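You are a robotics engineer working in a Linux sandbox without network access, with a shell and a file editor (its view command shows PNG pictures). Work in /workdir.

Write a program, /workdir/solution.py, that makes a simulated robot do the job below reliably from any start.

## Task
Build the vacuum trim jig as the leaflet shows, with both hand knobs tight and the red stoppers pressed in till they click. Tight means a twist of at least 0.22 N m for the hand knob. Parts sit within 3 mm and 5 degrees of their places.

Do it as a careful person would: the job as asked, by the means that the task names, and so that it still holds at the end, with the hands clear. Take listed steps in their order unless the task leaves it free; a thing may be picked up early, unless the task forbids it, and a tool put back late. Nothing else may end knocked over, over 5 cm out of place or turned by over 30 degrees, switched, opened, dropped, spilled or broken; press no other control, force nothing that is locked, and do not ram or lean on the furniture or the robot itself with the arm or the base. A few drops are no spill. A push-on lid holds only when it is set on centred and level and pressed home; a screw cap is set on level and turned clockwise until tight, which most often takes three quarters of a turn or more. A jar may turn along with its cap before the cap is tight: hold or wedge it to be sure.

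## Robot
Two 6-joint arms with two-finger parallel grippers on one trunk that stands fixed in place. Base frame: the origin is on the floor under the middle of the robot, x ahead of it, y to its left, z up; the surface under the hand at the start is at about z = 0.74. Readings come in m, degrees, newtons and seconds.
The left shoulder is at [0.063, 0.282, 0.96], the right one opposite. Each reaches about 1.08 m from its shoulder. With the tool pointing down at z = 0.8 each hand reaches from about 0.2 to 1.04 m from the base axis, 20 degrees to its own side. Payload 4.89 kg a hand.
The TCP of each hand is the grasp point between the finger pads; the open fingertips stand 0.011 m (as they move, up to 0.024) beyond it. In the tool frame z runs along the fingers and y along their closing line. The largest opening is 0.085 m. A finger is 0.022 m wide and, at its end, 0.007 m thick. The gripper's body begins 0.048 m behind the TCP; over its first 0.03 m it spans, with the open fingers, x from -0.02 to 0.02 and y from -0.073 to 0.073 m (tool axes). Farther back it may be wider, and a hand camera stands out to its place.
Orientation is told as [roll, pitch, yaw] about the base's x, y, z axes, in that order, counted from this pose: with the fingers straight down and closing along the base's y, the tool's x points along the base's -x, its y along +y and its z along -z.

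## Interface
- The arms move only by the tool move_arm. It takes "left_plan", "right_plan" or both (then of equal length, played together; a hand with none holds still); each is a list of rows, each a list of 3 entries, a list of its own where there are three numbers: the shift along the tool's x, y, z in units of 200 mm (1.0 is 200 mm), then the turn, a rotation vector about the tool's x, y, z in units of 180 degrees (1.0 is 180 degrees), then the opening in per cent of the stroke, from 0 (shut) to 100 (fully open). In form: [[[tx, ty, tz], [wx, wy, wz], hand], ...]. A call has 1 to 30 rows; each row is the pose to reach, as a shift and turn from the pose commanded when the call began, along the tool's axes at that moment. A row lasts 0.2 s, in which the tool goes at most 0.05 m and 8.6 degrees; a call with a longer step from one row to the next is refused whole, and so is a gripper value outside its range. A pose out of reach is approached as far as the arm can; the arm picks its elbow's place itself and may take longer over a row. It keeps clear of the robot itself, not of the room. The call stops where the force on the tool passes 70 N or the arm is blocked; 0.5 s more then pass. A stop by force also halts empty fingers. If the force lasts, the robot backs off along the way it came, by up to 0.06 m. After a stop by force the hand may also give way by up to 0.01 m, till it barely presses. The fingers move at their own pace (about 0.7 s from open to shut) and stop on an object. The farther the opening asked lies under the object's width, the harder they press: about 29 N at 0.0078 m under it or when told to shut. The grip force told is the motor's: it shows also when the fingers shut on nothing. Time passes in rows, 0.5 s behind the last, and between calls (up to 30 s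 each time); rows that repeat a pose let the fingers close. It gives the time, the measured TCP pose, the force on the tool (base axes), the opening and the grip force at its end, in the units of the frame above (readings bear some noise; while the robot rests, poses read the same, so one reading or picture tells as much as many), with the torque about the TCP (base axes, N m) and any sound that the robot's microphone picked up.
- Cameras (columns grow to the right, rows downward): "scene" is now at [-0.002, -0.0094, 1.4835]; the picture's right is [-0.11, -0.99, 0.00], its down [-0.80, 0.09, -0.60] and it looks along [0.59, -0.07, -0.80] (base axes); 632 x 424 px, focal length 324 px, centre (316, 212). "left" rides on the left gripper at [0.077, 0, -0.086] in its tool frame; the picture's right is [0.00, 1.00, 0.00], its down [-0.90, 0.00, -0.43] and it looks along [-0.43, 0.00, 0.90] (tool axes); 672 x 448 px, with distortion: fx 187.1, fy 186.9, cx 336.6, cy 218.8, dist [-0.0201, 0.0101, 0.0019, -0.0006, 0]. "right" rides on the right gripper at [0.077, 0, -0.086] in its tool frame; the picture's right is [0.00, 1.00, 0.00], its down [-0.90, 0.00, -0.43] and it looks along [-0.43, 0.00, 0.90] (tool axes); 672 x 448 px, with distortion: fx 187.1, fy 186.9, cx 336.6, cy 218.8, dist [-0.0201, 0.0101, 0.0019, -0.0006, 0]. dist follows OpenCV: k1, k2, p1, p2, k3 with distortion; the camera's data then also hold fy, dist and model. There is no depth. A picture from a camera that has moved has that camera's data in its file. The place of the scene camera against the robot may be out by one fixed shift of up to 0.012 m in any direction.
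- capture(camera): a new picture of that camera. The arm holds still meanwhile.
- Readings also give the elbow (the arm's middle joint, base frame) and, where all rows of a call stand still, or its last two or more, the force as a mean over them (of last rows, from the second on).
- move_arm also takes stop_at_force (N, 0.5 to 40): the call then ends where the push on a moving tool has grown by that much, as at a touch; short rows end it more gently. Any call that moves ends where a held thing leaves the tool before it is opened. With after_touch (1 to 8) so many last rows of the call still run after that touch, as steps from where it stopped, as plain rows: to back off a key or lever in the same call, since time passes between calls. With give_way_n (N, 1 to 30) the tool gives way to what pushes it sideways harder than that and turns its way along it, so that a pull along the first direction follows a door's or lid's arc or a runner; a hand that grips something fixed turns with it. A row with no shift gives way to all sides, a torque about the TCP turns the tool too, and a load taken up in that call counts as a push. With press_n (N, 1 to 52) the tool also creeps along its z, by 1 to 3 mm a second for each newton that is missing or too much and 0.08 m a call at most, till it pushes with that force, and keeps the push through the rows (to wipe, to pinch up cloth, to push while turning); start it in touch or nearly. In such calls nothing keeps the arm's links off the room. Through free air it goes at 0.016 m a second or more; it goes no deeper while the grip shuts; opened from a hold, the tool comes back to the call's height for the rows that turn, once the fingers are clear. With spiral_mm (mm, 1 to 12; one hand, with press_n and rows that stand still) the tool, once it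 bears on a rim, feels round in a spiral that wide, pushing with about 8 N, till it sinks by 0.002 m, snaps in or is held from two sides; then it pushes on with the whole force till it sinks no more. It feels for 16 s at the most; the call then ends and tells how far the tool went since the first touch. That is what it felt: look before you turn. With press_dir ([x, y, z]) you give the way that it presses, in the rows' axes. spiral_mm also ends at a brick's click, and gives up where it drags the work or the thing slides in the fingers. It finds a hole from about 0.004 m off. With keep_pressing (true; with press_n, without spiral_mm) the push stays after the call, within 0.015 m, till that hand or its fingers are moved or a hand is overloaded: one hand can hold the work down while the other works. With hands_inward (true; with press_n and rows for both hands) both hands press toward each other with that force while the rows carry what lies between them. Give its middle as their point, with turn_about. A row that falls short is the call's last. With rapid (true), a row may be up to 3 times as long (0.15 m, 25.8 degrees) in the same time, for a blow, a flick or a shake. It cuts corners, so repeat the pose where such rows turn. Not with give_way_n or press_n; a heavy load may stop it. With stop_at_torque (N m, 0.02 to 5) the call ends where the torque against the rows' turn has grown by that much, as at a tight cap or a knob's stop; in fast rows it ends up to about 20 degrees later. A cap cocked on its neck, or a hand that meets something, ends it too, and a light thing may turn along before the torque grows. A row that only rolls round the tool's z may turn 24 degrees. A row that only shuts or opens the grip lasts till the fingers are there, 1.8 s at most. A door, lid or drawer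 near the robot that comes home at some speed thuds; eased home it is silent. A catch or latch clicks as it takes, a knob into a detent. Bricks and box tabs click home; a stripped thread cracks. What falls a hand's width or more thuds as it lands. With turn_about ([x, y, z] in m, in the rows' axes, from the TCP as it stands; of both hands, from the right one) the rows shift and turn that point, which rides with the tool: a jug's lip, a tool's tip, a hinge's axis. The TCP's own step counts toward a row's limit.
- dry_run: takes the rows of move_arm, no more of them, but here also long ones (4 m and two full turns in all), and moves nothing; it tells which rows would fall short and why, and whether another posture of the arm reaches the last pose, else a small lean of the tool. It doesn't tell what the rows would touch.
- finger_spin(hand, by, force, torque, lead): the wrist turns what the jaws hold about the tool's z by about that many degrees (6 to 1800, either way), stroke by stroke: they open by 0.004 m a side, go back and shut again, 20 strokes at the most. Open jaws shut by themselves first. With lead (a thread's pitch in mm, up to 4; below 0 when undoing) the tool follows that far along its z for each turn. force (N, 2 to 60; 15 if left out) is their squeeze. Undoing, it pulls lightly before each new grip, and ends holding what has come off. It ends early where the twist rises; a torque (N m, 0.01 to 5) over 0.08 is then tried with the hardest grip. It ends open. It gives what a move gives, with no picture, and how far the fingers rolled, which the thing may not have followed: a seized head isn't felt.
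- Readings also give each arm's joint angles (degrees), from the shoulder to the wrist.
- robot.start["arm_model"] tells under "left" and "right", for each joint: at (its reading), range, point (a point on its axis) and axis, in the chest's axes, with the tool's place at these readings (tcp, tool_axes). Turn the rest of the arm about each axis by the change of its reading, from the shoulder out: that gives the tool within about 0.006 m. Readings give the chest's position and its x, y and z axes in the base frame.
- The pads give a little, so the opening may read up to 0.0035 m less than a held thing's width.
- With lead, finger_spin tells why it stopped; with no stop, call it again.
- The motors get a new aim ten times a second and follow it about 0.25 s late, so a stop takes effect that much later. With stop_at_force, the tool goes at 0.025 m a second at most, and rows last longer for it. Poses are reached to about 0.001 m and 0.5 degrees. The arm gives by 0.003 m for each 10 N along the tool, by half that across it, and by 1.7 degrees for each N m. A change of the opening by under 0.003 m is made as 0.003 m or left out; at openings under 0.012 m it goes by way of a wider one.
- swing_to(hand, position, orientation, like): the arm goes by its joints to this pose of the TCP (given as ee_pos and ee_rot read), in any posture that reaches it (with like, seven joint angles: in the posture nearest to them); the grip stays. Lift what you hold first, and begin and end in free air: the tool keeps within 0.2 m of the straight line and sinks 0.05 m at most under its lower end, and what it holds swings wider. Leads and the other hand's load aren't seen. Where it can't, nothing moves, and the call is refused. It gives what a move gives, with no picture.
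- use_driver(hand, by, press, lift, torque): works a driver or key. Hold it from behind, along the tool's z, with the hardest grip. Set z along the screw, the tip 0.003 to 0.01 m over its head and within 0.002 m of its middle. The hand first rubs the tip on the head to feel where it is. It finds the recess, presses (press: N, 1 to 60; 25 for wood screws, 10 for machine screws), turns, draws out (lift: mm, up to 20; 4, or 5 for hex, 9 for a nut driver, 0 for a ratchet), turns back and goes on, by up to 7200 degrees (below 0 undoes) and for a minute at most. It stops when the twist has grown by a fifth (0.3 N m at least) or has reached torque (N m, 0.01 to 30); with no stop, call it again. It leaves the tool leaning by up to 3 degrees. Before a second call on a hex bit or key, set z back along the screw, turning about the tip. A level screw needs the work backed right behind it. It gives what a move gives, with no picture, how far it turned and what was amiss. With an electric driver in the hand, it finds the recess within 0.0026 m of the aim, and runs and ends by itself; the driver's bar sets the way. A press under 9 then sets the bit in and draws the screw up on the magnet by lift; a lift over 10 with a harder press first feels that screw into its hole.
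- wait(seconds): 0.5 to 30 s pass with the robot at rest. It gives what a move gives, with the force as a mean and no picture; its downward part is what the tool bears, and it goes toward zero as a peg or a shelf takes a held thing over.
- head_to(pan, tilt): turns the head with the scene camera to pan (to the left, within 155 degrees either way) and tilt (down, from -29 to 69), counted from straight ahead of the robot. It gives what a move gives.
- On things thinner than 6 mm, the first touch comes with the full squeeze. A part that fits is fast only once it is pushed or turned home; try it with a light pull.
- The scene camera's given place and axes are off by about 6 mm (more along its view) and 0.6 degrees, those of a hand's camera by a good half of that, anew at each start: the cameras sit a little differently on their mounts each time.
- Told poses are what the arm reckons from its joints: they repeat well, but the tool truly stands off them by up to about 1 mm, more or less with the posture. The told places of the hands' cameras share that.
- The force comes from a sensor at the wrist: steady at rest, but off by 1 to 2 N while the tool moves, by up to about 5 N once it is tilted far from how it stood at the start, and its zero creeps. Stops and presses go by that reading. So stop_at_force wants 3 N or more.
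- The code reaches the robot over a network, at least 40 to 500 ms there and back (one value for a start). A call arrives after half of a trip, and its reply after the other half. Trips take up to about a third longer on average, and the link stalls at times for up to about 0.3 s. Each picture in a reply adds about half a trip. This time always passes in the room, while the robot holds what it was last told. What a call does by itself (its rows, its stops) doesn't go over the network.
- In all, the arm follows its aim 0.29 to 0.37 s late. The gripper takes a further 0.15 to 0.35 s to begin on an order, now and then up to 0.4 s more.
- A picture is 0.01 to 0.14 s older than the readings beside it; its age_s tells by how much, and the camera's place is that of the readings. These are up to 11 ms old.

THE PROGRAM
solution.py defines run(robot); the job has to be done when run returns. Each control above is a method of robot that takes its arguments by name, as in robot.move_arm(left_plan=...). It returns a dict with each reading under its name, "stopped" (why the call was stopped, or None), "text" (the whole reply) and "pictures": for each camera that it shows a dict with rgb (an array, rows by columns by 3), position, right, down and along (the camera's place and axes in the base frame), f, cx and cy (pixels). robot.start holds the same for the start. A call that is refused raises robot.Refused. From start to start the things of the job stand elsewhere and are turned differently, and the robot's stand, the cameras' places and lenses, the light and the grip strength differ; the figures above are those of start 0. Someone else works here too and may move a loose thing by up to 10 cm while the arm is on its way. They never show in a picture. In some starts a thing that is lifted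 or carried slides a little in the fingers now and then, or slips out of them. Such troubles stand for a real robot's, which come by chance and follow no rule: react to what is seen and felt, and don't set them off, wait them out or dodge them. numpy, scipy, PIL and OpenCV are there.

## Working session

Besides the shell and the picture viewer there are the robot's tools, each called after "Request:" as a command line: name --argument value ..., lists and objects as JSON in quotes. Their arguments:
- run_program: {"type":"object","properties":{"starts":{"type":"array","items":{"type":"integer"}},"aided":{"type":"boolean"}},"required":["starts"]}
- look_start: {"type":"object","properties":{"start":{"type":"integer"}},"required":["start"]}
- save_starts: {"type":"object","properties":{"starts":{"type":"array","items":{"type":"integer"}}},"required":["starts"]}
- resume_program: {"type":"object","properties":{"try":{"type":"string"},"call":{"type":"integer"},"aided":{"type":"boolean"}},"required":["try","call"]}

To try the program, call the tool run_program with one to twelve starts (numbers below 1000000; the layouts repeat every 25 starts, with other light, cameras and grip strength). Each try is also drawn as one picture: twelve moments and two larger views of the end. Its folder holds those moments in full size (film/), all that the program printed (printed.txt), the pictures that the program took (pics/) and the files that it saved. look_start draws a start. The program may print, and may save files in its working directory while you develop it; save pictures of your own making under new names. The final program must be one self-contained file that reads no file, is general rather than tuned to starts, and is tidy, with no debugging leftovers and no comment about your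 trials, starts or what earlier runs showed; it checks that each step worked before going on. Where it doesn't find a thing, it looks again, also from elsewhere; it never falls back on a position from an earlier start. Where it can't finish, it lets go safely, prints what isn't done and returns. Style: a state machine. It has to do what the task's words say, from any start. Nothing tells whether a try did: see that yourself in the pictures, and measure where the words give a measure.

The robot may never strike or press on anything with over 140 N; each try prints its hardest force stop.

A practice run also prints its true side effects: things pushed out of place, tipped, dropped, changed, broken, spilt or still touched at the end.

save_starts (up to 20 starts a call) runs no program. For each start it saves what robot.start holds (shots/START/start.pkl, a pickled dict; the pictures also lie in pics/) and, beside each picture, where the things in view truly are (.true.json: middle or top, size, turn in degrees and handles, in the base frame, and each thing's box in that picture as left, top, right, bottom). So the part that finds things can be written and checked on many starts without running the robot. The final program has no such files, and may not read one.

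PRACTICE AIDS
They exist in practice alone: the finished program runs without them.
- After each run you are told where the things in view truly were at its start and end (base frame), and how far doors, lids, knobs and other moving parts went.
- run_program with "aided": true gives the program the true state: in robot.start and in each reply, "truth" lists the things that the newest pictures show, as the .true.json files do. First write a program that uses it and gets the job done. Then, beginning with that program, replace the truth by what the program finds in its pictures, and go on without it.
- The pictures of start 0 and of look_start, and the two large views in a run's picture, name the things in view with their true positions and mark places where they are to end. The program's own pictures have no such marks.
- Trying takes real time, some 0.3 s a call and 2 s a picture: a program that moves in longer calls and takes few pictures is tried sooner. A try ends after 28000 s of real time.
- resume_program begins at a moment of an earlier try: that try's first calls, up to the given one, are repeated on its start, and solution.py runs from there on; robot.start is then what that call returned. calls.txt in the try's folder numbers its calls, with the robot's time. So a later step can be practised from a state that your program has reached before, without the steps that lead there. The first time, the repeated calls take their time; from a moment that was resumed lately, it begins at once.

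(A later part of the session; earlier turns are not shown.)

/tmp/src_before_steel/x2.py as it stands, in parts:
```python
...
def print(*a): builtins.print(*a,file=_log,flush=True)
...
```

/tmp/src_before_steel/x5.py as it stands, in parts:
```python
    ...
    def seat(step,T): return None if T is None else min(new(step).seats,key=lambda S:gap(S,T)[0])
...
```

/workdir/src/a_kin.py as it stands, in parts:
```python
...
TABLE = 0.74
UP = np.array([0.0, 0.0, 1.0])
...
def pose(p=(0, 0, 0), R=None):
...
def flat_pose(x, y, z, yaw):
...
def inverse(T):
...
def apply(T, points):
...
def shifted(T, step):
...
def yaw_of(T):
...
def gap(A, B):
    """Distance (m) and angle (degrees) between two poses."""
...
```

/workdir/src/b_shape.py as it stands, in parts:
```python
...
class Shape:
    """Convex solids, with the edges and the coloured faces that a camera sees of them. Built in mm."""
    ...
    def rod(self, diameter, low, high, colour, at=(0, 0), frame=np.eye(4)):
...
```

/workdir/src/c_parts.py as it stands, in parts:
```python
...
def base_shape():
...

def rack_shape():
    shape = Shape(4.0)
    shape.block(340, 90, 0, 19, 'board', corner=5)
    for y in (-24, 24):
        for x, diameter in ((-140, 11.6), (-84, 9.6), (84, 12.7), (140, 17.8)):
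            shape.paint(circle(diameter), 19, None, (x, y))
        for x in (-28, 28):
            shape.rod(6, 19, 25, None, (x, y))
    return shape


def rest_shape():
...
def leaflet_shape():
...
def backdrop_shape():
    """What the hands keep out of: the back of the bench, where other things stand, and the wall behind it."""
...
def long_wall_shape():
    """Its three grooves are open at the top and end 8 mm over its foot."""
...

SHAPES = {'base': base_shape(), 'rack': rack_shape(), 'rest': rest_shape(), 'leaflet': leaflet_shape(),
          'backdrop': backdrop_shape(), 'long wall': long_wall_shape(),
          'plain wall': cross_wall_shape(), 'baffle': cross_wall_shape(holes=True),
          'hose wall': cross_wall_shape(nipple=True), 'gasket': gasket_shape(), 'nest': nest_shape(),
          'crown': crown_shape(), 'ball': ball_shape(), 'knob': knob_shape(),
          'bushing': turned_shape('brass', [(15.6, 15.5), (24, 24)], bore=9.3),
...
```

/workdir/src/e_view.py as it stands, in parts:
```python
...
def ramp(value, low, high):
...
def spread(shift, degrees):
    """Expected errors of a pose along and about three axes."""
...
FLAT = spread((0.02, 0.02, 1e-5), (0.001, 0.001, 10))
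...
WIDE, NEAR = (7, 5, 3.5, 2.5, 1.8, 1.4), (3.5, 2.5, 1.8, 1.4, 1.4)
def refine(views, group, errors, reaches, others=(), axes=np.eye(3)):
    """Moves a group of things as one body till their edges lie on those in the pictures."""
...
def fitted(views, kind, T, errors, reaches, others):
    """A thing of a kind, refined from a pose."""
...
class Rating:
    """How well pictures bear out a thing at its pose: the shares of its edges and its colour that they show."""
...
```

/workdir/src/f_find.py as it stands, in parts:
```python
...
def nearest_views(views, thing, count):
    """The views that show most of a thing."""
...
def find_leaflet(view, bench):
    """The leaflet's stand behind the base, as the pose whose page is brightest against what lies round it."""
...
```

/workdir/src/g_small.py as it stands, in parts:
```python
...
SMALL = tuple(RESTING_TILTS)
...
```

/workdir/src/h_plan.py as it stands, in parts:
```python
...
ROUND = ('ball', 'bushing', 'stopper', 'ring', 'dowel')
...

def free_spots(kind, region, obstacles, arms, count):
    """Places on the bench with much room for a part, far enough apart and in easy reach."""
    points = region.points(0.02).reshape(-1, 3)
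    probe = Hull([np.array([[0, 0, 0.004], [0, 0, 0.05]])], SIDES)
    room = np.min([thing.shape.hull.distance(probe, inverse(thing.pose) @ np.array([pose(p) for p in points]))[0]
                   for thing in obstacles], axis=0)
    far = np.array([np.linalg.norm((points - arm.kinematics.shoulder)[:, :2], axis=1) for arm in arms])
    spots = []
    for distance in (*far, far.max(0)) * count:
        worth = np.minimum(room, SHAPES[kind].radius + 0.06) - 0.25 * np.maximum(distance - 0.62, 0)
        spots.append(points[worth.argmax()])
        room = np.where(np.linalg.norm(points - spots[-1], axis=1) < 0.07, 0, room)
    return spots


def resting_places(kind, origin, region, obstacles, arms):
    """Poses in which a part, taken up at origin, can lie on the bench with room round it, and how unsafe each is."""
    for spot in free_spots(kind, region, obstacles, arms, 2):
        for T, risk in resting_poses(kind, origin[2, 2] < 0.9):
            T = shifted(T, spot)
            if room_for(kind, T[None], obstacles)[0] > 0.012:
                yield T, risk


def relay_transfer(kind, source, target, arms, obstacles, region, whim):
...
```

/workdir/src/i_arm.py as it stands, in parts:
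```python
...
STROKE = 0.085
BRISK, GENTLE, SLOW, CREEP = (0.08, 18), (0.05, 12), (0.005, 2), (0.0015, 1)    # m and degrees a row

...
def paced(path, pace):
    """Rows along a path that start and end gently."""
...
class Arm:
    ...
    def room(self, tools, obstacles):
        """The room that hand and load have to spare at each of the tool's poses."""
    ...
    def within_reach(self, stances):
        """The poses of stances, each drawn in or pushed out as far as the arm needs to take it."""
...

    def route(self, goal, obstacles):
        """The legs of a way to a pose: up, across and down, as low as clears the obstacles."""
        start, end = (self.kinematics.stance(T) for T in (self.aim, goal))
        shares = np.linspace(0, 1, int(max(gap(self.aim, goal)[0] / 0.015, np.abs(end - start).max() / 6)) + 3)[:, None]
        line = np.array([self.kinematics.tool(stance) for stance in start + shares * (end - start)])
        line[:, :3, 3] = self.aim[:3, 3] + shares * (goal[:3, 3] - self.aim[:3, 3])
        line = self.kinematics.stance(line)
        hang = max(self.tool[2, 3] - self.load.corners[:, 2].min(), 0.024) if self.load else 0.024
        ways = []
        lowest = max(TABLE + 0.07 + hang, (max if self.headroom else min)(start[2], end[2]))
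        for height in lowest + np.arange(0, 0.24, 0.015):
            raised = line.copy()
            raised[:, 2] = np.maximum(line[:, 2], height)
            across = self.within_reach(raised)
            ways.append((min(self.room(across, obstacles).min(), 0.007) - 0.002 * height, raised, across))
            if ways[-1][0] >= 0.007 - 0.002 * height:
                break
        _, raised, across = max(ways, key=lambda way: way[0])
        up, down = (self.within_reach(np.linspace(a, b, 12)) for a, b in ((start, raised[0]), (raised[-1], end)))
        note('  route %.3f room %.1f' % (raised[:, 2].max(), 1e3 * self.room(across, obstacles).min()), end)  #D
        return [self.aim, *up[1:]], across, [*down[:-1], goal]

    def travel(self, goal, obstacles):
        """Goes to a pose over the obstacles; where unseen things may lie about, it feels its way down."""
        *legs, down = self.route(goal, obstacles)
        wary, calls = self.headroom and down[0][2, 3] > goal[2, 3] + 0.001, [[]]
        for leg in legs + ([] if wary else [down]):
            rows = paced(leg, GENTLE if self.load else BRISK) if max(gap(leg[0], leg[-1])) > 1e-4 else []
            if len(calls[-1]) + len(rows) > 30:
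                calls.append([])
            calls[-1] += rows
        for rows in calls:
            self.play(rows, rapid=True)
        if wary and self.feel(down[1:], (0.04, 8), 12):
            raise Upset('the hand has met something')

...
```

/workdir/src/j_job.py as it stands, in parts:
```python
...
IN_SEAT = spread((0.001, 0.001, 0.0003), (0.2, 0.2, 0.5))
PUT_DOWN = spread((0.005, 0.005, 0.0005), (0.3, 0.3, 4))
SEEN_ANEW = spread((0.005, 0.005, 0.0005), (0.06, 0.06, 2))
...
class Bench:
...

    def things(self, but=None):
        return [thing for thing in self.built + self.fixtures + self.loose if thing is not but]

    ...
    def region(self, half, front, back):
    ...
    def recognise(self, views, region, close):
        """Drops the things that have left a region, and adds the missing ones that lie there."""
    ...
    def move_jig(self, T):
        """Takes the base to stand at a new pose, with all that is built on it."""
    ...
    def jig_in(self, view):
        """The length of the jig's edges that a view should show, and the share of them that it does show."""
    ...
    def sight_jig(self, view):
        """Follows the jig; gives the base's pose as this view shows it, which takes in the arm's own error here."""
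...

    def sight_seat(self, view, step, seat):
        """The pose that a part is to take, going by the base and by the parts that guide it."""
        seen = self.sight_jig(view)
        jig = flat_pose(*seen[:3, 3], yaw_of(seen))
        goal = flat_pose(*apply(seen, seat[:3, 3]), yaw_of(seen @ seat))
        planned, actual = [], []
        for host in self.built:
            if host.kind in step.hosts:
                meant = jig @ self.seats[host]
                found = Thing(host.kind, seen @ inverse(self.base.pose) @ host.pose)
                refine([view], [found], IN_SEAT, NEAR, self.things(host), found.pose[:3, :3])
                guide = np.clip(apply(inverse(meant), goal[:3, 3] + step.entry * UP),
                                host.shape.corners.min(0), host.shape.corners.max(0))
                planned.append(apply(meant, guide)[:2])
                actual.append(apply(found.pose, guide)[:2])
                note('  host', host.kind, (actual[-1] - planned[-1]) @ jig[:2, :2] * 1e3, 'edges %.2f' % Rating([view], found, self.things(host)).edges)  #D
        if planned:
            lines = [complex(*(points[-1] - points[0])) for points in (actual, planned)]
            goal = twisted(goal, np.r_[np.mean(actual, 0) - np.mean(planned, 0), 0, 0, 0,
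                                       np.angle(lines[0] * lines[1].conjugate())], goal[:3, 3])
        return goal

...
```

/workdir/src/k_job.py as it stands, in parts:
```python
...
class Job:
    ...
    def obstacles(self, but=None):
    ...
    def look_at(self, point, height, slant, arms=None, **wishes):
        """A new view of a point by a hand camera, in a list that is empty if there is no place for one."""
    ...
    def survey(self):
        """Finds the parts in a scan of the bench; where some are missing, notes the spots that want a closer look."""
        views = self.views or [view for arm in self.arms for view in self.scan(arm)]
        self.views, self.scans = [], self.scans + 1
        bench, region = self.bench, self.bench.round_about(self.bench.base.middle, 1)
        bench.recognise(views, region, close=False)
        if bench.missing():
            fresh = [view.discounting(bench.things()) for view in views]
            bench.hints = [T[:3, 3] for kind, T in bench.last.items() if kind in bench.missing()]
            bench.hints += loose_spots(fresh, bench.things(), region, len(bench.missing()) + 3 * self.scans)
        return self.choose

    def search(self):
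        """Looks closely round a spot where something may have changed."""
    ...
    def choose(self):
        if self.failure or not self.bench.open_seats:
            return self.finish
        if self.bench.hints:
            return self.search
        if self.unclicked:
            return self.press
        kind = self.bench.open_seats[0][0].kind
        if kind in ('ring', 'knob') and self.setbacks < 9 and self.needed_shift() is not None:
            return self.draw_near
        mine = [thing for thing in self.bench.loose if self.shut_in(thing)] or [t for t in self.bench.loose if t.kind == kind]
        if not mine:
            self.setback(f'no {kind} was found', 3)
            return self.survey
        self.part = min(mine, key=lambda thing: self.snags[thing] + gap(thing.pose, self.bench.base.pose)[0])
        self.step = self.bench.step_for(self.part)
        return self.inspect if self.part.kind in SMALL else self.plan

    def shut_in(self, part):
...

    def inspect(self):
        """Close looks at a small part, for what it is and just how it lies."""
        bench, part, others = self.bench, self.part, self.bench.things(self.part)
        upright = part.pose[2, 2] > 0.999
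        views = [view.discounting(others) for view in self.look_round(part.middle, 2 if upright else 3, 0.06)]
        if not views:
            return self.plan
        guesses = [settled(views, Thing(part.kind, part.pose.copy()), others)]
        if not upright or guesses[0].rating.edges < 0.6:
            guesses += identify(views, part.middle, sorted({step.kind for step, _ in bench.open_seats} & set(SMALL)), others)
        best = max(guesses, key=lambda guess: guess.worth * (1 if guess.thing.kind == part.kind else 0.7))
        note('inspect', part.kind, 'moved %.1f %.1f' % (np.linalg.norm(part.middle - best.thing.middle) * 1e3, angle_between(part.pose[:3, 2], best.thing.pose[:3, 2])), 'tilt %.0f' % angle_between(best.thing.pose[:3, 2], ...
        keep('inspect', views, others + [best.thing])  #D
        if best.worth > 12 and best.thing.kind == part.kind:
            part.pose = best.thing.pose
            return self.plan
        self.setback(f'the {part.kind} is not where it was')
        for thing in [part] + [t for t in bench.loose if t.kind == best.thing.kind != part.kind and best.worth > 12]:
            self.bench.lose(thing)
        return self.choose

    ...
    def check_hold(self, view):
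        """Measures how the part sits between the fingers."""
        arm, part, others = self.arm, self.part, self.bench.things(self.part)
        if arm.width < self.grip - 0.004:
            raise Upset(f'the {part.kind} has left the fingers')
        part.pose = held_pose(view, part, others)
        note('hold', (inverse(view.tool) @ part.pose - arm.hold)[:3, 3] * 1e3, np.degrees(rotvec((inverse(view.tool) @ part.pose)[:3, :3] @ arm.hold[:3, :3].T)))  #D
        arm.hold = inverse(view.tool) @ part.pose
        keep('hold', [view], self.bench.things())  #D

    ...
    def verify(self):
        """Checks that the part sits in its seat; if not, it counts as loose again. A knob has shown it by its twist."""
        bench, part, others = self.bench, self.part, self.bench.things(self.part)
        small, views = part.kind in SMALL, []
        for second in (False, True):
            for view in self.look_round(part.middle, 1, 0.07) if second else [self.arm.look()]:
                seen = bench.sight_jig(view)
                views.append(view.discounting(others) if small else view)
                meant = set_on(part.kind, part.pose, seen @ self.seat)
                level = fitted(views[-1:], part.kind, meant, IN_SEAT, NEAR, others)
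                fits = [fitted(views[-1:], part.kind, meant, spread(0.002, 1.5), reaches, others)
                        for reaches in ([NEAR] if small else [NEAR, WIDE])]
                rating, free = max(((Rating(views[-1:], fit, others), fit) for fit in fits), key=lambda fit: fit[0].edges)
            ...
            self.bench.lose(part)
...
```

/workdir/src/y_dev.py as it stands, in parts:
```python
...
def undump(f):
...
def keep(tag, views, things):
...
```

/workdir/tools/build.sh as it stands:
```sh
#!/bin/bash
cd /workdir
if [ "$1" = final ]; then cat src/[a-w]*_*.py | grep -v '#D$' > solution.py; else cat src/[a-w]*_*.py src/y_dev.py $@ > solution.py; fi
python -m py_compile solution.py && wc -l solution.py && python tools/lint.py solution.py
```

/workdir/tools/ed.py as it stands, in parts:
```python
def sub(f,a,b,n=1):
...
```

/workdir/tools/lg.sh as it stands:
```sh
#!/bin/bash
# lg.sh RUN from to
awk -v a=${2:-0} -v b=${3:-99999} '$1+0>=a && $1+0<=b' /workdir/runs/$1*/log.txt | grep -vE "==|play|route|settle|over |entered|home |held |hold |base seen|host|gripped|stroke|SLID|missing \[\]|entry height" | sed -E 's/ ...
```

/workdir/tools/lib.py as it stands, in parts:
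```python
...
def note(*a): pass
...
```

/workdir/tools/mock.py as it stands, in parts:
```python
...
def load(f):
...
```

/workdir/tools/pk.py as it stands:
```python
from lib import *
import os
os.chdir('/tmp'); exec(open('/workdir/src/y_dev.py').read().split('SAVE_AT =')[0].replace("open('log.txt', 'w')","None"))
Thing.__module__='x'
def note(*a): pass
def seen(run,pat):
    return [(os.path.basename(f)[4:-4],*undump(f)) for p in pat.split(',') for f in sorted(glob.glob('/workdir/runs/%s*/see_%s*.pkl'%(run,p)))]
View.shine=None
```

```bash
cd /workdir/tools; export OMP_NUM_THREADS=1 OPENBLAS_NUM_THREADS=1; cat > /tmp/p.py <<'EOF'
from pk import *
import glob
for d in sorted(glob.glob('/workdir/runs/040*116'))+sorted(glob.glob('/workdir/runs/040*100')):
    job,_,_=undump(sorted(glob.glob(d+'/state_*.pkl'))[0])
    L=find_leaflet(job.scene,job.bench.frame); E=inverse(job.bench.frame)@L.pose
    print(d,np.round(E[:2,3]*1e3),yaw_of(E))
EOF
PYTHONPATH=.:$PYTHONPATH python /tmp/p.py; cd ..; tools/lg.sh 042_start166 1480 1900 170;  grep -h "^ *[0-9.]* inspect" runs/04*/log.txt runs/036*/log.txt | awk '{k=$3; split($10,a,"/"); if (a[2]<0.45 && a[1]>12) print k, a[1], a[2]}' | sort -k1,1 -k3,3n | awk '{s[$1]=s[$1]" "$2"/"substr($3,2)} END{for(k in s) print k":"s[k]}'
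```

```text
   0.0 began Sat Dec 26 22:31:12 2026
/workdir/runs/040_start116 [-37. 295.] 3.0000000000000013
/workdir/runs/040_start100 [-48. 320.] -1.5000000000000022
1491.0 inspect dowel moved 1.8 5.3 tilt 84 dowel 69/0.49 dowel 72/0.53
1491.0 plan dowel right cost 2.1 tilts 0 0 w 0.036000000000000004 seat ASIDE 84 drop 0.0
1499.5 fetch dowel moved 1.8 1.7 edges 0.54 colour 1.00 len 22
1504.2 search [160.13 207.04 15. ]
1528.8 inspect dowel moved 1.4 0.8 tilt 1 dowel 51/0.55 dowel 51/0.54
1528.8 plan dowel left cost 1.2 tilts 14 15 w 0.01 seat [28. 0. 96.] drop 0.0
1536.5 fetch dowel moved 1.0 0.0 edges 0.50 colour 1.00 len 27
1553.3 height 0.6
1555.5 SEATED dowel [-0.07 0.18 0.04] [ 0.06 0.03 -0. ] edges 0.63 colour 0.94
1572.9 inspect dowel moved 1.1 5.5 tilt 89 dowel 63/0.55 dowel 46/0.49
1572.9 plan dowel left cost inf tilts 91 165 w 0.01 seat [-28. 0. 96.] drop 0.0
1586.4 inspect dowel moved 2.2 179.0 tilt 90 dowel 59/0.54 dowel 59/0.55
1586.4 plan dowel right cost 2.1 tilts 15 15 w 0.036000000000000004 seat ASIDE 90 drop 0.0
1593.2 fetch dowel moved 1.0 0.1 edges 0.45 colour 1.00 len 30
1598.0 search [160.11 208.76 15. ]
1617.8 inspect dowel moved 3.0 0.2 tilt 90 dowel 25/0.50 dowel 31/0.45
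1617.8 plan dowel right cost 3.6 tilts 0 0 w 0.036000000000000004 seat ASIDE 90 drop 0.0
1623.4 fetch dowel moved 1.1 0.1 edges 0.47 colour 1.00 len 29
1628.4 search [160.19 208.69 15. ]
1647.4 inspect dowel moved 2.9 180.0 tilt 90 dowel 25/0.45 dowel 15/0.46
1647.4 plan dowel right cost 5.7 tilts 0 0 w 0.036000000000000004 seat ASIDE 90 drop 0.0
1653.8 fetch dowel moved 2.0 0.1 edges 0.42 colour 1.00 len 31
1658.9 search [162.05 208.43 15. ]
1678.4 inspect dowel moved 14.6 170.5 tilt 82 dowel 15/0.56 dowel 15/0.41
1678.4 plan dowel left cost inf tilts 97 165 w 0.01 seat [-28. 0. 96.] drop 0.0
1678.4 SETBACK 5 the hand finds no way to take the dowel
1678.4 DRAG dowel right [-7.63 49.41 0. ] cost 2.4
1704.9 LOST dowel
1704.9 search [120.4 170.96 15. ]
1716.0 found dowel [199.53 75.61 3.25] tilt 90
1732.1 inspect dowel moved 18.1 2.6 tilt 90 dowel -inf/0.57 dowel -25/0.25
1732.1 SETBACK 6 the dowel is not where it was
1732.1 LOST dowel
1732.1 search [199.53 75.61 15. ]
1752.9 missing ['dowel']
1752.9 SETBACK 9 no dowel was found
1834.5 found dowel [-120.76 132.31 16.98] tilt 0
1847.8 inspect dowel moved 1.0 0.0 tilt 0 dowel 36/0.51 dowel 35/0.51
1847.8 plan dowel right cost 2.6 tilts 30 30 w 0.01 seat [-28. 0. 96.] drop 0.0
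1854.0 fetch dowel moved 0.7 0.0 edges 0.63 colour 1.00 len 33
1869.5 height 0.8
1871.5 SEATED dowel [0.43 0.87 0.08] [0.21 0.13 0. ] edges 0.57 colour 0.87
1878.2 inspect stopper moved 1.4 0.0 tilt 0 stopper -84/0.03
1878.2 SETBACK 1 the stopper is not where it was
1878.2 LOST stopper
1878.2 search [ 145.74 -251.19 15. ]
1886.8 found stopper [ 225.98 -216.69 8.95] tilt 69
1896.4 inspect stopper moved 0.8 0.1 tilt 69 stopper 120/0.57 stopper 120/0.57
1896.4 plan stopper left cost 0.3 tilts 0 0 w 0.027 seat ASIDE 69 drop 0.0
bushing: 13/.15
dowel: 59/.29 50/.34 63/.37 28/.41 26/.42 15/.43
ball: 14/.11 13/.14 36/.16 21/.17 74/.17 27/.19 44/.19 28/.20 28/.20 32/.20 34/.20 37/.20 30/.21 62/.21 68/.21 29/.22 30/.22 47/.22 30/.23 31/.23 31/.24 57/.24 13/.38 37/.40 17/.41 87/.41 46/.42 22/.43 33/.43 20/.44
stopper: 26/.15 37/.19 40/.19 30/.24 31/.24 32/.25 35/.25 33/.26 34/.26 34/.27 39/.27 39/.27 40/.27 42/.27 38/.29
```

```bash
cd /workdir; for f in runs/04*/log.txt runs/036*/log.txt; do awk -v f=$f '$2=="inspect"{split($10,a,"/"); best=0; be=0; for(i=9;i<NF;i+=2){split($(i+1),b,"/"); if($i==$3 && b[1]+0>best){best=b[1]+0;be=b[2]}} if (be<0.36 && best>12) s=s" "$1":"$3":"best"/"be} END{if(s) print f, s}' $f; done | cut -c1-700
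```

```text
runs/040_start114/log.txt  1149.0:dowel:50/0.34 1351.7:dowel:64/0.29
runs/040_start116/log.txt  173.2:ball:33/0.18 438.5:ball:17/0.18 470.4:ball:69/0.25 525.6:ball:68/0.21 585.2:ball:68/0.22 622.1:ball:54/0.25 670.5:ball:21/0.23 733.4:ball:28/0.20 829.1:ball:28/0.11 874.8:ball:32/0.20 884.8:ball:30/0.21 909.9:ball:29/0.20 920.2:ball:28/0.20 945.0:ball:24/0.19 955.1:ball:27/0.19 984.7:ball:31/0.24 999.2:ball:31/0.22 1025.3:ball:37/0.20 1035.7:ball:29/0.22 1065.1:ball:31/0.23 1079.9:ball:31/0.23
runs/042_start102/log.txt  766.8:ball:79/0.20 807.7:ball:44/0.19
runs/042_start110/log.txt  1326.0:ring:32/0.21 1902.0:ring:30/0.13
runs/042_start166/log.txt  217.4:ball:58/0.23 254.6:ball:46/0.18 288.1:ball:55/0.22 306.6:ball:73/0.23 398.6:ball:21/0.22
runs/036_start115/log.txt  458.2:ball:13/0.17
```

```bash
cd /workdir; grep -h "play.*left the tool" runs/0[34]*/log.txt | sed -E 's/.*play ([lr] [0-9]+).* (w [0-9.]+) stopped in (row [0-9]+).*/\1 \2 \3/' | tr '\n' ';'; echo; grep -h "UPSET" runs/0[34]*/log.txt | grep -v "left the tool" | sed -E 's/^ *[0-9.]+ //; s/row [0-9]+/row N/' | cut -c1-110 | sort | uniq -c; cat src/a_kin.py | sed -n 60,152p; cat tools/ed.py tools/mock.py
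```

```text
l 15 w 0.0 row 9;r 27 w 11.2 row 7;l 3 w 19.1 row 3;r 10 w 0.0 row 5;r 24 w 31.2 row 5;l 16 w 0.0 row 5;l 17 w 0.0 row 5;r 15 w 0.0 row 8;r 4 w 0.0 row 4;l 19 w 0.0 row 11;l 9 w 0.0 row 5;r 15 w 0.0 row 5;r 24 w 0.0 row 10;l 20 w 0.0 row 5;l 16 w 0.0 row 6;l 19 w 0.0 row 6;r 19 w 0.0 row 6;r 28 w 22.8 row 6;l 17 w 0.0 row 9;l 17 w 0.0 row 6;l 19 w 0.0 row 6;l 20 w 0.0 row 6;l 12 w 0.0 row 6;r 13 w 0.0 row 9;r 15 w 0.0 row 5;r 18 w 30.7 row 6;
     18 UPSET forced drop
      4 UPSET stopped in row N (left hand): the force on the tool passed its limit at 70 N (the readings are from afte
      1 UPSET stopped in row N (right hand): the force on the tool passed its limit at 110 N (the readings are from af
      4 UPSET stopped in row N (right hand): the force on the tool passed its limit at 70 N (the readings are from aft
      1 UPSET the hand has met something
     12 UPSET the jig is not where it was
      1 UPSET the knob does not get tight
def from_rotvec(w):
    return cv2.Rodrigues(np.asarray(w, float))[0]


def unit(v):
    v = np.asarray(v, float)
    return v / np.maximum(np.linalg.norm(v, axis=-1, keepdims=True), 1e-12)


def angle_between(a, b):
    return np.degrees(np.arccos(np.clip(np.dot(unit(a), unit(b)), -1, 1)))


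def aligning(a, b):
    """The least rotation that takes direction a to direction b."""
    axis = np.cross(a, b)
    if np.linalg.norm(axis) < 1e-9:
        return np.eye(3) if np.dot(a, b) > 0 else turn('x', 180)
    return from_rotvec(unit(axis) * np.radians(angle_between(a, b)))


def yaw_of(T):
    return np.degrees(np.arctan2(T[1, 0], T[0, 0]))


def wrap(degrees):
    return (degrees + 180) % 360 - 180


def gap(A, B):
    """Distance (m) and angle (degrees) between two poses."""
    return (np.linalg.norm(A[:3, 3] - B[:3, 3]),
            np.degrees(np.linalg.norm(rotvec(A[:3, :3].T @ B[:3, :3]))))


# ---------------------------------------------------------------- arm geometry

FINGERS_DOWN = np.diag([-1.0, 1.0, -1.0])
UPPER_ARM, FOREARM, WRIST_SIDE, WRIST_LINK, HAND_LENGTH = 0.425, 0.3922, 0.134, 0.100, 0.242
CAMERA_MOUNT = pose((0.077, 0, -0.086), turn('y', -25.46) @ turn('z', 90))


class Kinematics:
    """One arm, described by its stance: pan, radius, height, pitch, roll and spin of the tool."""

    def __init__(self, hand, start):
        chest = pose(start['chest position'], np.array(start['chest axes']).T)
        self.shoulder = apply(chest, start['arm_model'][hand]['point'][0])
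        self.side = 1 if hand == 'left' else -1

    def stance(self, T):
        """The stance of one pose, or of each of many."""
        tcp = T[..., :3, 3] - self.shoulder
        wrist = tcp - HAND_LENGTH * T[..., :3, 2]
        span = np.maximum(np.hypot(wrist[..., 0], wrist[..., 1]), WRIST_SIDE)
        pan = np.arctan2(wrist[..., 1], wrist[..., 0]) + self.side * np.arcsin(WRIST_SIDE / span)
        c, s = np.cos(pan)[..., None], np.sin(pan)[..., None]
        M = T[..., :3, :3] @ FINGERS_DOWN
        ahead, aside = c * M[..., 0, :] + s * M[..., 1, :], c * M[..., 1, :] - s * M[..., 0, :]
        angles = np.degrees([np.arctan2(ahead[..., 2], M[..., 2, 2]), -np.arcsin(np.clip(aside[..., 2], -1, 1)),
                             np.arctan2(aside[..., 0], aside[..., 1])])
        return np.stack([np.degrees(pan), c[..., 0] * tcp[..., 0] + s[..., 0] * tcp[..., 1], T[..., 2, 3], *angles], -1)

    def tool(self, stance):
        pan, radius, height, pitch, roll, spin = stance
        M = turn('y', pitch) @ turn('x', roll) @ turn('z', spin) @ FINGERS_DOWN
        local = (radius, HAND_LENGTH * M[1, 2] - self.side * WRIST_SIDE, height - self.shoulder[2])
        return pose(self.shoulder + turn('z', pan) @ local, turn('z', pan) @ M)

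    def wrist_root(self, stance):
        """Where the forearm ends, in the arm's plane: radius and height from the shoulder."""
        pitch, roll = np.radians(stance[..., 3]), np.radians(stance[..., 4])
        drop = HAND_LENGTH * np.cos(roll)
        return (stance[..., 1] + drop * np.sin(pitch) - WRIST_LINK * np.cos(pitch),
                stance[..., 2] - self.shoulder[2] + drop * np.cos(pitch) + WRIST_LINK * np.sin(pitch))

    def slack(self, stance):
        """How much farther the arm could stretch; below zero where it can't take the stance, or would meet the robot."""
        radius, height = self.wrist_root(stance)
        within = (np.abs(stance[..., [0, 3, 4, 5]] - (0, 6, 0, 0)) <= (150, 56, 66, 168)).all(-1)
        within &= (radius > 0.09) & (np.hypot(radius, height) > 0.168 + 0.07 * np.sin(np.radians(stance[..., 3])) ** 2)
        within &= (stance[..., 1] > 0.12) & (-self.side * stance[..., 0] < np.minimum(54, 2 + 90 * stance[..., 1]))
        return np.where(within, UPPER_ARM + FOREARM - 0.005 - np.hypot(radius, height), -1.0)

    def reaches(self, T):
        return self.slack(self.stance(T)) >= 0

    def wrist_joints(self, stance):
        """The middles of the wrist's first two housings, for many stances."""
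        radius, height = self.wrist_root(stance)
        c, s = np.cos(np.radians(stance[:, 0])), np.sin(np.radians(stance[:, 0]))
        return [self.shoulder + np.c_[c * radius - s * aside, s * radius + c * aside, height]
                for aside in (0, -self.side * WRIST_SIDE)]
def sub(f,a,b,n=1):
    f=f if f.startswith('/') else '/workdir/src/'+f
    s=open(f).read(); assert s.count(a)>=1,(f,a); assert n==0 or s.count(a)==1,('many',f,a); open(f,'w').write(s.replace(a,b))
def between(f,a,b,new):
    f='/workdir/src/'+f; s=open(f).read(); i=s.index(a); j=len(s) if b is None else s.index(b,i); open(f,'w').write(s[:i]+new+s[j:])
from pk import *
import pk, lib
class Mock:
    """Follows the rows exactly; the fingers stop at self.stop_at."""
    Refused=KeyError
    def __init__(s): s.stop_at=0.042; s.job=None; s.n=0
    def move_arm(s,**k):
        hand='left' if 'left_plan' in k else 'right'; arm=[a for a in s.job.arms if a.hand==hand][0]
        rows=k[hand+'_plan']; assert len(rows)<=30; last=np.eye(4); lim=3 if k.get('rapid') else 1
        for t,w,o in rows:
            T=pose(np.array(t)*0.2,from_rotvec(np.array(w)*np.pi)); d,a=gap(last,T); assert d<=0.05*lim and a<=8.6*lim,(d,a); last=T
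        T=arm.aim@T; r=dict(arm.reading); r[hand+'_ee_pos']=T[:3,3]; r[hand+'_ee_rot']=Rotation.from_matrix(T[:3,:3]@FINGERS_DOWN.T).as_euler('xyz',degrees=True)
        r[hand+'_width']=max(o*STROKE/100,s.stop_at if o==0 else 0); r['stopped']=None; r['text']='heard: snap'; s.n+=1
        return r
lib.extra=lambda r: ""
def load(f):
    m=pk._P[0]=Mock(); job,name,calls=undump(f); m.job=job; return job,m
```

```bash
cd /workdir/tools; cp -r ../src /tmp/src_042; cat > /tmp/e.py <<'EOF'
from ed import *
# stud tips
sub('c_parts.py','''def rack_shape():''','''def tips_shape():
    """The bright ends of the base's studs."""
    shape = Shape(1.2)
    for side in (-1, 1):
        shape.rod(6.4, 112.9, 113, 'steel', (80 * side, 0))
    return shape


def rack_shape():''')
sub('c_parts.py','''SHAPES = {'base': base_shape(), 'rack': rack_shape(), 'rest': rest_shape(), 'leaflet': leaflet_shape(),
          'backdrop': backdrop_shape(), 'long wall': long_wall_shape(),''','''SHAPES = {'base': base_shape(), 'tips': tips_shape(), 'rack': rack_shape(), 'rest': rest_shape(),
          'leaflet': leaflet_shape(), 'backdrop': backdrop_shape(), 'long wall': long_wall_shape(),''')
sub('j_job.py','''PUT_DOWN = ''','''ON_STUDS = spread((0.0015, 0.0015, 0.0002), (0.01, 0.01, 0.7))
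PUT_DOWN = ''')
sub('j_job.py','''    def sight_seat(self, view, step, seat):''','''    def sight_studs(self, views):
        """Finds by the tips of the studs how the base lies under the nest, which hides it and has play on it."""
        nest = next(thing for thing in self.built if thing.kind == 'nest')
        level = flat_pose(*nest.pose[:2, 3], TABLE + self.seats[nest][2, 3], yaw_of(nest.pose))
        for view in views:
            seen = fitted([view], 'nest', level, SEEN_ANEW, WIDE, self.things(nest))
            view.tool = level @ inverse(seen.pose) @ view.tool
        tips = fitted(views, 'tips', level @ inverse(self.seats[nest]), ON_STUDS, NEAR, self.things(self.base))
        self.move_jig(tips.pose)
        nest.pose = level
        E = inverse(self.base.pose) @ level; note('STUDS', E[:3, 3] * 1e3, '%.2f' % yaw_of(E), 'views %d length %.0f edges %.2f' % (len(views), Rating(views, tips).length, Rating(views, tips).edges))  #D
        keep('studs', views, [tips, nest])  #D

    def sight_seat(self, view, step, seat):''')
sub('k_job.py','''        return self.inspect if self.part.kind in SMALL else self.plan
''','''        return self.find_studs if self.part.kind == kind == 'ring' else self.inspect if self.part.kind in SMALL else self.plan
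''')
sub('k_job.py','''    def inspect(self):''','''    def find_studs(self):
        """Looks straight down on each stud, since a ring in the hand hides it."""
        tips = [apply(self.bench.base.pose, seat[:3, 3] + self.step.entry * UP) for seat in self.step.seats]
        if views := [view for tip in tips for view in self.look_at(tip, tip[2] + 0.04, 3)]:
            self.bench.sight_jig(views[0])
            self.bench.sight_studs(views)
        return self.inspect

    def inspect(self):''')
sub('k_job.py','''                seen = bench.sight_jig(view)
''','''                seen = bench.sight_jig(view) if second or bench.jig_in(view)[0] > 250 else bench.base.pose
''')
# leaflet
sub('j_job.py','''    def things(self, but=None):''','''    def sight_leaflet(self, views):
        """Finds the leaflet exactly, so that its pictures are not taken for parts."""
        leaflet = self.fixtures[0]
        before = leaflet.pose  #D
        refine(nearest_views(views, leaflet, 8), [leaflet], FLAT, (20, 14, 10, *WIDE), self.things(leaflet))
        note('leaflet', gap(before, leaflet.pose), 'edges %.2f' % Rating(nearest_views(views, leaflet, 8), leaflet).edges)  #D

    def things(self, but=None):''')
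sub('k_job.py','''        bench.recognise(views, region, close=False)
''','''        bench.sight_leaflet(views)
        bench.recognise(views, region, close=False)
''')
sub('k_job.py','''        if best.worth > 12 and best.thing.kind == part.kind:''','''        sure = best.worth > 12 and best.rating.edges > 0.26
        if sure and best.thing.kind == part.kind:''')
sub('k_job.py','''if t.kind == best.thing.kind != part.kind and best.worth > 12]:''','''if sure and t.kind == best.thing.kind]:''')
# carrying
sub('i_arm.py','''BRISK, GENTLE, SLOW, CREEP = (0.08, 18), (0.05, 12), (0.005, 2), (0.0015, 1)    # m and degrees a row''','''BRISK, GENTLE, LADEN, SLOW, CREEP = (0.08, 18), (0.05, 12), (0.03, 10), (0.005, 2), (0.0015, 1)    # m and degrees a row''')
sub('i_arm.py','''paced(leg, GENTLE if self.load else BRISK)''','''paced(leg, LADEN if self.load else BRISK)''')
sub('i_arm.py','''        _, raised, across = max(ways, key=lambda way: way[0])
''','''        _, raised, across = max(ways, key=lambda way: way[0])
        if self.load:
            raised = self.sunk(raised, (start[2], end[2]), obstacles)
            across = self.within_reach(raised)
''')
sub('i_arm.py','''    def route(self, goal, obstacles):''','''    def sunk(self, stances, ends, obstacles):
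        """A way brought down close over what lies under it, so that a load which slips has not far to fall."""
        step, count = np.array([0, 0, 0.008, 0, 0, 0]), np.arange(len(stances))
        spare, free = np.full(len(stances), -0.013 - 0.15 * self.load.shape.radius), np.ones(len(stances), bool)
        for depth in range(40):
            if free.any():
                free[free] = self.room(self.within_reach(stances[free] - depth * step), obstacles) > 0.0065
                spare += step[2] * free
        spare[[0, -1]] = np.minimum(spare[[0, -1]], stances[[0, -1], 2] - ends)
        spare = (spare + 0.012 * np.maximum(np.abs(count - count[:, None]) - 2, 0)).min(1)
        return stances - np.outer(np.maximum(spare, 0), step / step[2])

    def route(self, goal, obstacles):''')
sub('k_job.py','''arm.width < self.grip - 0.004''','''arm.width < self.grip - 0.003''',0)
# spots
sub('h_plan.py','''        worth = np.minimum(room, SHAPES[kind].radius + 0.06) - 0.25 * np.maximum(distance - 0.62, 0)
''','''        worth = (np.minimum(room, SHAPES[kind].radius + 0.06) - 0.25 * np.maximum(distance - 0.62, 0)
                 - 0.015 * roll_off_risk(kind, region, points))
''')
sub('h_plan.py','''def free_spots(kind,''','''def roll_off_risk(kind, region, points):
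    """From 0 to 1: how likely a part that topples or slips at these points is to roll off the bench's front edge."""
    return (kind in ROUND) * ramp(apply(inverse(region.frame), points)[..., 1] - region.y_range[0], 0.12, 0)


def free_spots(kind,''')
sub('h_plan.py','''                yield T, risk

''','''                yield T, risk + 2 * roll_off_risk(kind, region, spot)

''')
EOF
PYTHONPATH=. python /tmp/e.py; cd ..; tools/build.sh; ls runs/042_start110/state* | awk -F_ '{print $3"_"$4}' | tr '\n' ' '; cat tools/lib.py | head -40
```

```text
2935 solution.py
undefined {}
unused ['_', '__getattr__', '__init__', 'gloss', 'persistent_id', 'persistent_load', 'pics', 'wrap']
0066_85.6.pkl 0077_143.1.pkl 0087_156.3.pkl 0097_181.4.pkl 0106_193.0.pkl 0115_215.8.pkl 0124_227.6.pkl 0132_244.7.pkl 0141_255.3.pkl 0146_267.8.pkl 0164_290.4.pkl 0168_298.5.pkl 0176_309.4.pkl 0180_319.1.pkl 0189_333.2.pkl 0193_340.7.pkl 0194_342.4.pkl 0195_345.8.pkl 0202_359.2.pkl 0208_387.7.pkl 0209_391.2.pkl 0216_403.3.pkl 0224_434.3.pkl 0230_446.1.pkl 0235_460.9.pkl 0248_481.3.pkl 0252_489.2.pkl 0263_505.9.pkl 0267_513.6.pkl 0276_525.7.pkl 0281_538.5.pkl 0282_540.1.pkl 0283_544.1.pkl 0290_556.8.pkl 0294_575.7.pkl 0309_597.7.pkl 0318_621.2.pkl 0366_685.6.pkl 0374_705.8.pkl 0424_772.3.pkl 0432_792.0.pkl 0474_847.8.pkl 0482_866.9.pkl 0534_935.7.pkl 0542_954.2.pkl 0543_956.6.pkl 0544_960.6.pkl 0553_982.6.pkl 0561_1002.6.pkl 0613_1065.9.pkl 0621_1084.6.pkl 0662_1138.9.pkl 0670_1155.4.pkl 0671_1157.3.pkl 0672_1161.1.pkl 0679_1175.8.pkl 0733_1258.0.pkl 0741_1295.1.pkl 0749_1316.5.pkl 0753_1326.0.pkl 0761_1343.0.pkl 0768_1361.0.pkl 0777_1382.5.pkl 0825_1466.6.pkl 0834_1497.3.pkl 0841_1513.0.pkl 0847_1523.4.pkl 0855_1552.0.pkl 0863_1581.7.pkl 0869_1591.3.pkl 0877_1623.1.pkl 0883_1636.8.pkl 0889_1651.8.pkl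 0897_1682.4.pkl 0902_1700.4.pkl 0908_1706.4.pkl 0964_1802.2.pkl 0970_1832.9.pkl 0977_1852.5.pkl 0985_1881.0.pkl 0991_1890.4.pkl 0997_1908.6.pkl 1003_1916.3.pkl 1050_1993.6.pkl 1058_2026.7.pkl 1065_2047.5.pkl 1073_2075.0.pkl 1079_2086.6.pkl 1085_2097.2.pkl 1093_2122.6.pkl 1099_2133.5.pkl 1105_2147.6.pkl 1109_2157.3.pkl 1117_2184.5.pkl 1121_2192.5.pkl 1129_2215.8.pkl 1185_2312.6.pkl import sys,glob,pickle,time
sys.path.insert(0,'/workdir/tools')
for _f in sorted(glob.glob('/workdir/src/[a-w]*_*.py')): exec(compile(open(_f).read(),_f,'exec'))
from data import load
def note(*a): pass
np.set_printoptions(precision=2,suppress=True,linewidth=170)
def draw(view,things,scale=2,crop=None,colour=(0,255,0),mask=False,occl=True):
    im=view.rgb.copy()
    if mask: im[view.open==0]=im[view.open==0]//2+np.array([0,0,100],np.uint8)
    x0,y0,x1,y1=crop or (0,0,im.shape[1],im.shape[0])
    im=cv2.warpAffine(im,np.array([[scale,0,(0.5-x0)*scale-0.5],[0,scale,(0.5-y0)*scale-0.5]],float),(int((x1-x0)*scale),int((y1-y0)*scale)),flags=cv2.INTER_CUBIC)
    for i,(shape,T) in enumerate([(t.shape,t.pose) for t in things]):
        p,a,l=(q[0] for q in shape.outline(apply(inverse(T),view.eye)[None]))
        P=apply(T,p[l>0])
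        if occl: P=P[~hidden_by(things[:i]+things[i+1:],P,view.eye)]
        uv=view.project(P); uv=uv[view.shows(uv)]
        for u in (uv+0.5-(x0,y0))*scale-0.5: cv2.circle(im,(int(round(u[0])),int(round(u[1]))),0 if scale<3 else 1,colour,-1)
    return im
def sheet(ims,cols,f='/workdir/view/a.png'):
    h=max(i.shape[0] for i in ims); w=max(i.shape[1] for i in ims)
    W=np.zeros((h*((len(ims)+cols-1)//cols),w*cols,3),np.uint8)
    for k,i in enumerate(ims): W[k//cols*h:k//cols*h+i.shape[0],k%cols*w:k%cols*w+i.shape[1]]=i
    cv2.imwrite(f,W[...,::-1])
def label(im,t,row=0):
    cv2.putText(im,str(t),(2,12+12*row),0,0.42,(0,0,0),3); cv2.putText(im,str(t),(2,12+12*row),0,0.42,(255,255,0),1); return im
def truth_base(d):
    b=[t for t in d['things'] if t['name']=='jig base'][0]; return flat_pose(*b['centre'][:2],TABLE,b['yaw'])
def calibrated(s,tags=('survey','calib')):
    d=load(s); M=pickle.load(open('/workdir/view/mounts.pkl','rb')); cams={h:Camera() for h in HANDS}; vs=[]
    for h in HANDS:
        if (s,h) in M: cams[h].mount=M[s,h]
    vs=[View(l['pic'],cams[l['cam']],0.0853) for l in d['log'] if l['tag'] in tags]
    d['views']=vs; d['cams']=cams; d['base']=M[s,'baseleft']; d['bench']=d['base']@flat_pose(0,0,0,180*(s==3))
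    for c in cams.values():
        if any(v.camera is c for v in vs): c.balance([v for v in vs if v.camera is c],Region(d['bench'],(-.45,.45),(-.26,.2)).points(0.02).reshape(-1,3))
    return d
def crop_at(v,P,mm=32,px=160):
    uv=v.project(np.array(P)); 
    if not v.shows(uv): return None
    r=np.linalg.norm(v.eye-P); z=unit(np.array(P)-v.eye); x=unit(np.cross(z,UP+1e-6)); y=np.cross(z,x)
```

```bash
cd /workdir/tools; export OMP_NUM_THREADS=1 OPENBLAS_NUM_THREADS=1; cat > /tmp/p.py <<'EOF'
from mock import *
import glob,re
for run in sys.argv[1:]:
    calls=[int(re.search(r'call (\d+)',l).group(1)) for l in open('/workdir/runs/%s/log.txt'%run) if '== carry' in l]
    for c in calls[:22]:
        job,m=load(glob.glob('/workdir/runs/%s/state_%04d_*'%(run,c))[0]); arm=job.arm
        goal=shifted(job.transfer.end, (job.step.entry - job.drop + 0.012) * UP) @ inverse(arm.hold)
        obs=job.obstacles(arm.load); t0=time.time()
        up,across,down=arm.route(goal,obs); t=time.time()-t0
        rows=[r for leg in (up,across,down) if max(gap(leg[0],leg[-1]))>1e-4 for r in paced(leg,LADEN)]
        foot=[(apply(T@arm.hold,arm.load.shape.corners)[:,2].min()-TABLE)*1e3 for T in across]
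        room=arm.room(np.array(paced(across,LADEN)),obs).min()
        print('%-10s t %.1f rows %d room %.1f foot'%(job.part.kind,t,len(rows),room*1e3),' '.join('%.0f'%f for f in foot[::max(1,len(foot)//16)]),'| end %.0f'%((apply(goal@arm.hold,arm.load.shape.corners)[:,2].min()-TABLE)*1e3))
EOF
PYTHONPATH=.:$PYTHONPATH python /tmp/p.py 042_start153 042_start101
```

```text
   0.0 began Sat Dec 26 22:34:57 2026
ball       t 0.1 rows 31 room 7.0 foot 26 34 34 34 34 42 42 42 42 62 86 110 130 130 130 106 82 | end 37
ball       t 0.1 rows 22 room 7.0 foot 38 50 62 70 70 70 70 70 70 70 70 70 70 70 70 70 70 70 70 70 70 58 54 54 54 54 | end 37
bushing    t 0.1 rows 13 room 7.0 foot 22 22 30 34 46 46 46 46 46 46 46 46 46 46 46 | end 37
bushing    t 0.1 rows 26 room 7.0 foot 43 55 67 79 91 103 115 115 115 115 115 115 115 115 103 91 79 67 55 43 43 43 43 43 43 43 43 43 | end 37
long wall  t 0.1 rows 23 room 7.0 foot 95 105 115 124 123 122 121 121 121 121 121 122 123 124 126 128 130 | end 37
long wall  t 0.1 rows 29 room 7.0 foot 35 43 55 67 79 91 103 115 123 130 130 130 130 130 130 130 130 130 130 130 130 130 130 130 130 130 130 130 130 | end 37
hose wall  t 0.1 rows 32 room 7.0 foot 56 80 80 79 79 79 79 91 111 129 129 129 129 111 111 130 130 130 | end 92
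baffle     t 0.1 rows 22 room 7.0 foot 23 23 23 23 23 31 43 55 67 79 91 103 103 111 123 130 130 130 130 130 130 130 123 111 103 | end 92
plain wall t 0.1 rows 16 room 7.0 foot 25 25 36 47 59 70 70 78 90 97 97 97 97 98 99 99 100 | end 92
gasket     t 0.1 rows 26 room 7.0 foot 139 145 146 146 147 148 148 149 149 150 151 146 146 147 147 148 148 149 149 149 150 150 150 150 | end 125
nest       t 0.1 rows 28 room 7.0 foot 37 37 37 53 77 101 125 130 130 130 130 130 130 130 130 130 130 | end 125
ring       t 0.1 rows 17 room 7.0 foot 33 33 33 33 33 45 57 69 81 93 105 113 113 113 113 117 129 129 129 129 129 | end 125
ring       t 0.1 rows 20 room 7.0 foot 33 33 33 33 41 53 65 77 89 101 113 113 113 113 113 121 121 129 129 129 129 129 129 129 | end 125
ring       t 0.1 rows 15 room 7.0 foot 33 33 45 57 69 81 93 105 113 113 113 113 117 129 129 129 129 129 | end 125
ring       t 0.1 rows 19 room 7.0 foot 18 18 18 18 18 18 18 18 30 42 54 66 78 90 102 114 114 114 114 114 114 115 115 120 125 | end 125
ring       t 0.1 rows 19 room 7.0 foot 17 17 17 17 17 21 33 45 57 69 81 81 89 101 113 113 113 113 121 129 129 129 129 | end 125
ring       t 0.1 rows 23 room 7.0 foot 17 17 17 17 29 41 53 65 77 89 101 113 113 113 113 113 113 113 121 129 129 129 129 129 129 129 129 129 129 | end 125
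knob       t 0.1 rows 18 room 7.0 foot 20 20 20 20 20 20 20 20 20 32 44 56 68 80 92 104 115 115 115 115 115 115 120 125 | end 125
knob       t 0.1 rows 27 room 7.0 foot 19 19 19 19 31 43 47 59 67 91 115 115 115 130 130 130 130 | end 125
dowel      t 0.1 rows 18 room 7.0 foot 54 66 78 90 102 114 114 114 114 114 114 114 118 130 130 130 130 130 130 130 130 | end 124
dowel      t 0.2 rows 22 room 7.0 foot 18 18 22 34 34 34 34 34 34 34 34 38 50 62 74 86 98 102 114 114 118 130 130 130 130 130 130 130 | end 124
stopper    t 0.1 rows 17 room 7.0 foot 80 92 104 104 112 124 136 144 144 144 145 145 145 145 145 145 | end 108
ball       t 0.1 rows 17 room 7.0 foot 38 38 38 38 38 38 38 46 46 46 46 46 46 46 46 46 46 46 46 46 46 | end 37
ball       t 0.1 rows 14 room 7.0 foot 38 38 38 38 38 38 38 38 38 38 46 46 46 46 46 46 | end 37
bushing    t 0.1 rows 22 room 7.0 foot 37 45 45 45 45 45 45 45 45 45 45 45 45 53 65 77 85 85 85 85 85 77 69 61 49 | end 37
bushing    t 0.1 rows 27 room 7.0 foot 23 35 35 35 43 43 43 43 43 43 55 67 67 67 67 67 71 83 95 107 115 115 115 115 115 115 103 91 79 67 55 | end 37
bushing    t 0.1 rows 23 room 7.0 foot 26 37 37 44 43 50 49 49 48 47 47 46 45 45 45 44 44 44 44 44 44 44 45 45 46 47 48 49 | end 37
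long wall  t 0.1 rows 24 room 7.0 foot 67 67 71 83 87 99 111 123 130 130 130 130 130 130 130 130 130 130 130 130 130 130 | end 37
long wall  t 0.1 rows 23 room 7.0 foot 67 79 91 103 115 123 130 130 130 130 130 130 130 130 130 123 111 99 87 83 83 | end 37
hose wall  t 0.1 rows 29 room 7.0 foot 26 32 30 32 42 40 38 40 50 49 48 47 46 45 37 37 37 45 46 47 48 53 66 80 88 90 92 94 96 98 100 | end 92
baffle     t 0.1 rows 24 room 7.0 foot 47 47 47 47 47 47 47 47 47 47 55 67 79 91 103 103 111 123 130 130 130 130 130 130 123 111 103 | end 92
plain wall t 0.1 rows 34 room 7.0 foot 149 160 160 159 159 159 159 159 148 136 124 112 100 100 100 100 100 100 100 100 100 100 108 120 132 132 133 133 133 133 133 | end 92
gasket     t 0.1 rows 29 room 7.0 foot 54 54 54 54 58 82 106 118 126 132 132 132 132 132 132 132 132 132 | end 125
nest       t 0.1 rows 30 room 7.0 foot 41 53 61 61 65 89 113 125 130 130 130 130 130 130 130 130 130 130 | end 125
ring       t 0.1 rows 15 room 7.0 foot 53 65 65 77 89 101 113 113 113 113 117 129 129 129 129 129 129 129 | end 125
ring       t 0.1 rows 15 room 7.0 foot 33 33 45 57 69 81 93 105 113 113 113 113 117 129 129 129 129 129 | end 125
knob       t 0.1 rows 20 room 7.0 foot 20 20 20 20 20 20 28 40 52 52 56 68 80 92 104 115 115 115 115 115 115 115 115 120 125 | end 125
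knob       t 0.1 rows 25 room 7.0 foot 19 19 19 19 27 35 35 35 35 35 35 39 51 63 75 87 99 103 115 115 115 115 115 119 130 130 130 130 130 130 130 | end 125
dowel      t 0.1 rows 19 room 7.0 foot 77 89 101 113 113 117 129 141 145 145 145 145 145 145 141 129 129 129 129 129 | end 124
dowel      t 0.1 rows 16 room 7.0 foot 38 50 62 74 86 98 102 114 114 118 130 130 130 130 130 130 130 130 130 | end 124
stopper    t 0.1 rows 13 room 7.0 foot 40 52 64 76 88 100 112 112 120 132 144 144 144 | end 108
stopper    t 0.1 rows 16 room 7.0 foot 34 34 34 34 34 34 34 46 58 70 82 94 106 114 114 114 115 115 115 | end 108
crown      t 0.1 rows 29 room 7.0 foot 22 22 22 34 46 58 70 82 94 106 118 122 134 145 145 145 145 145 145 145 145 145 145 145 145 145 145 | end 142
```

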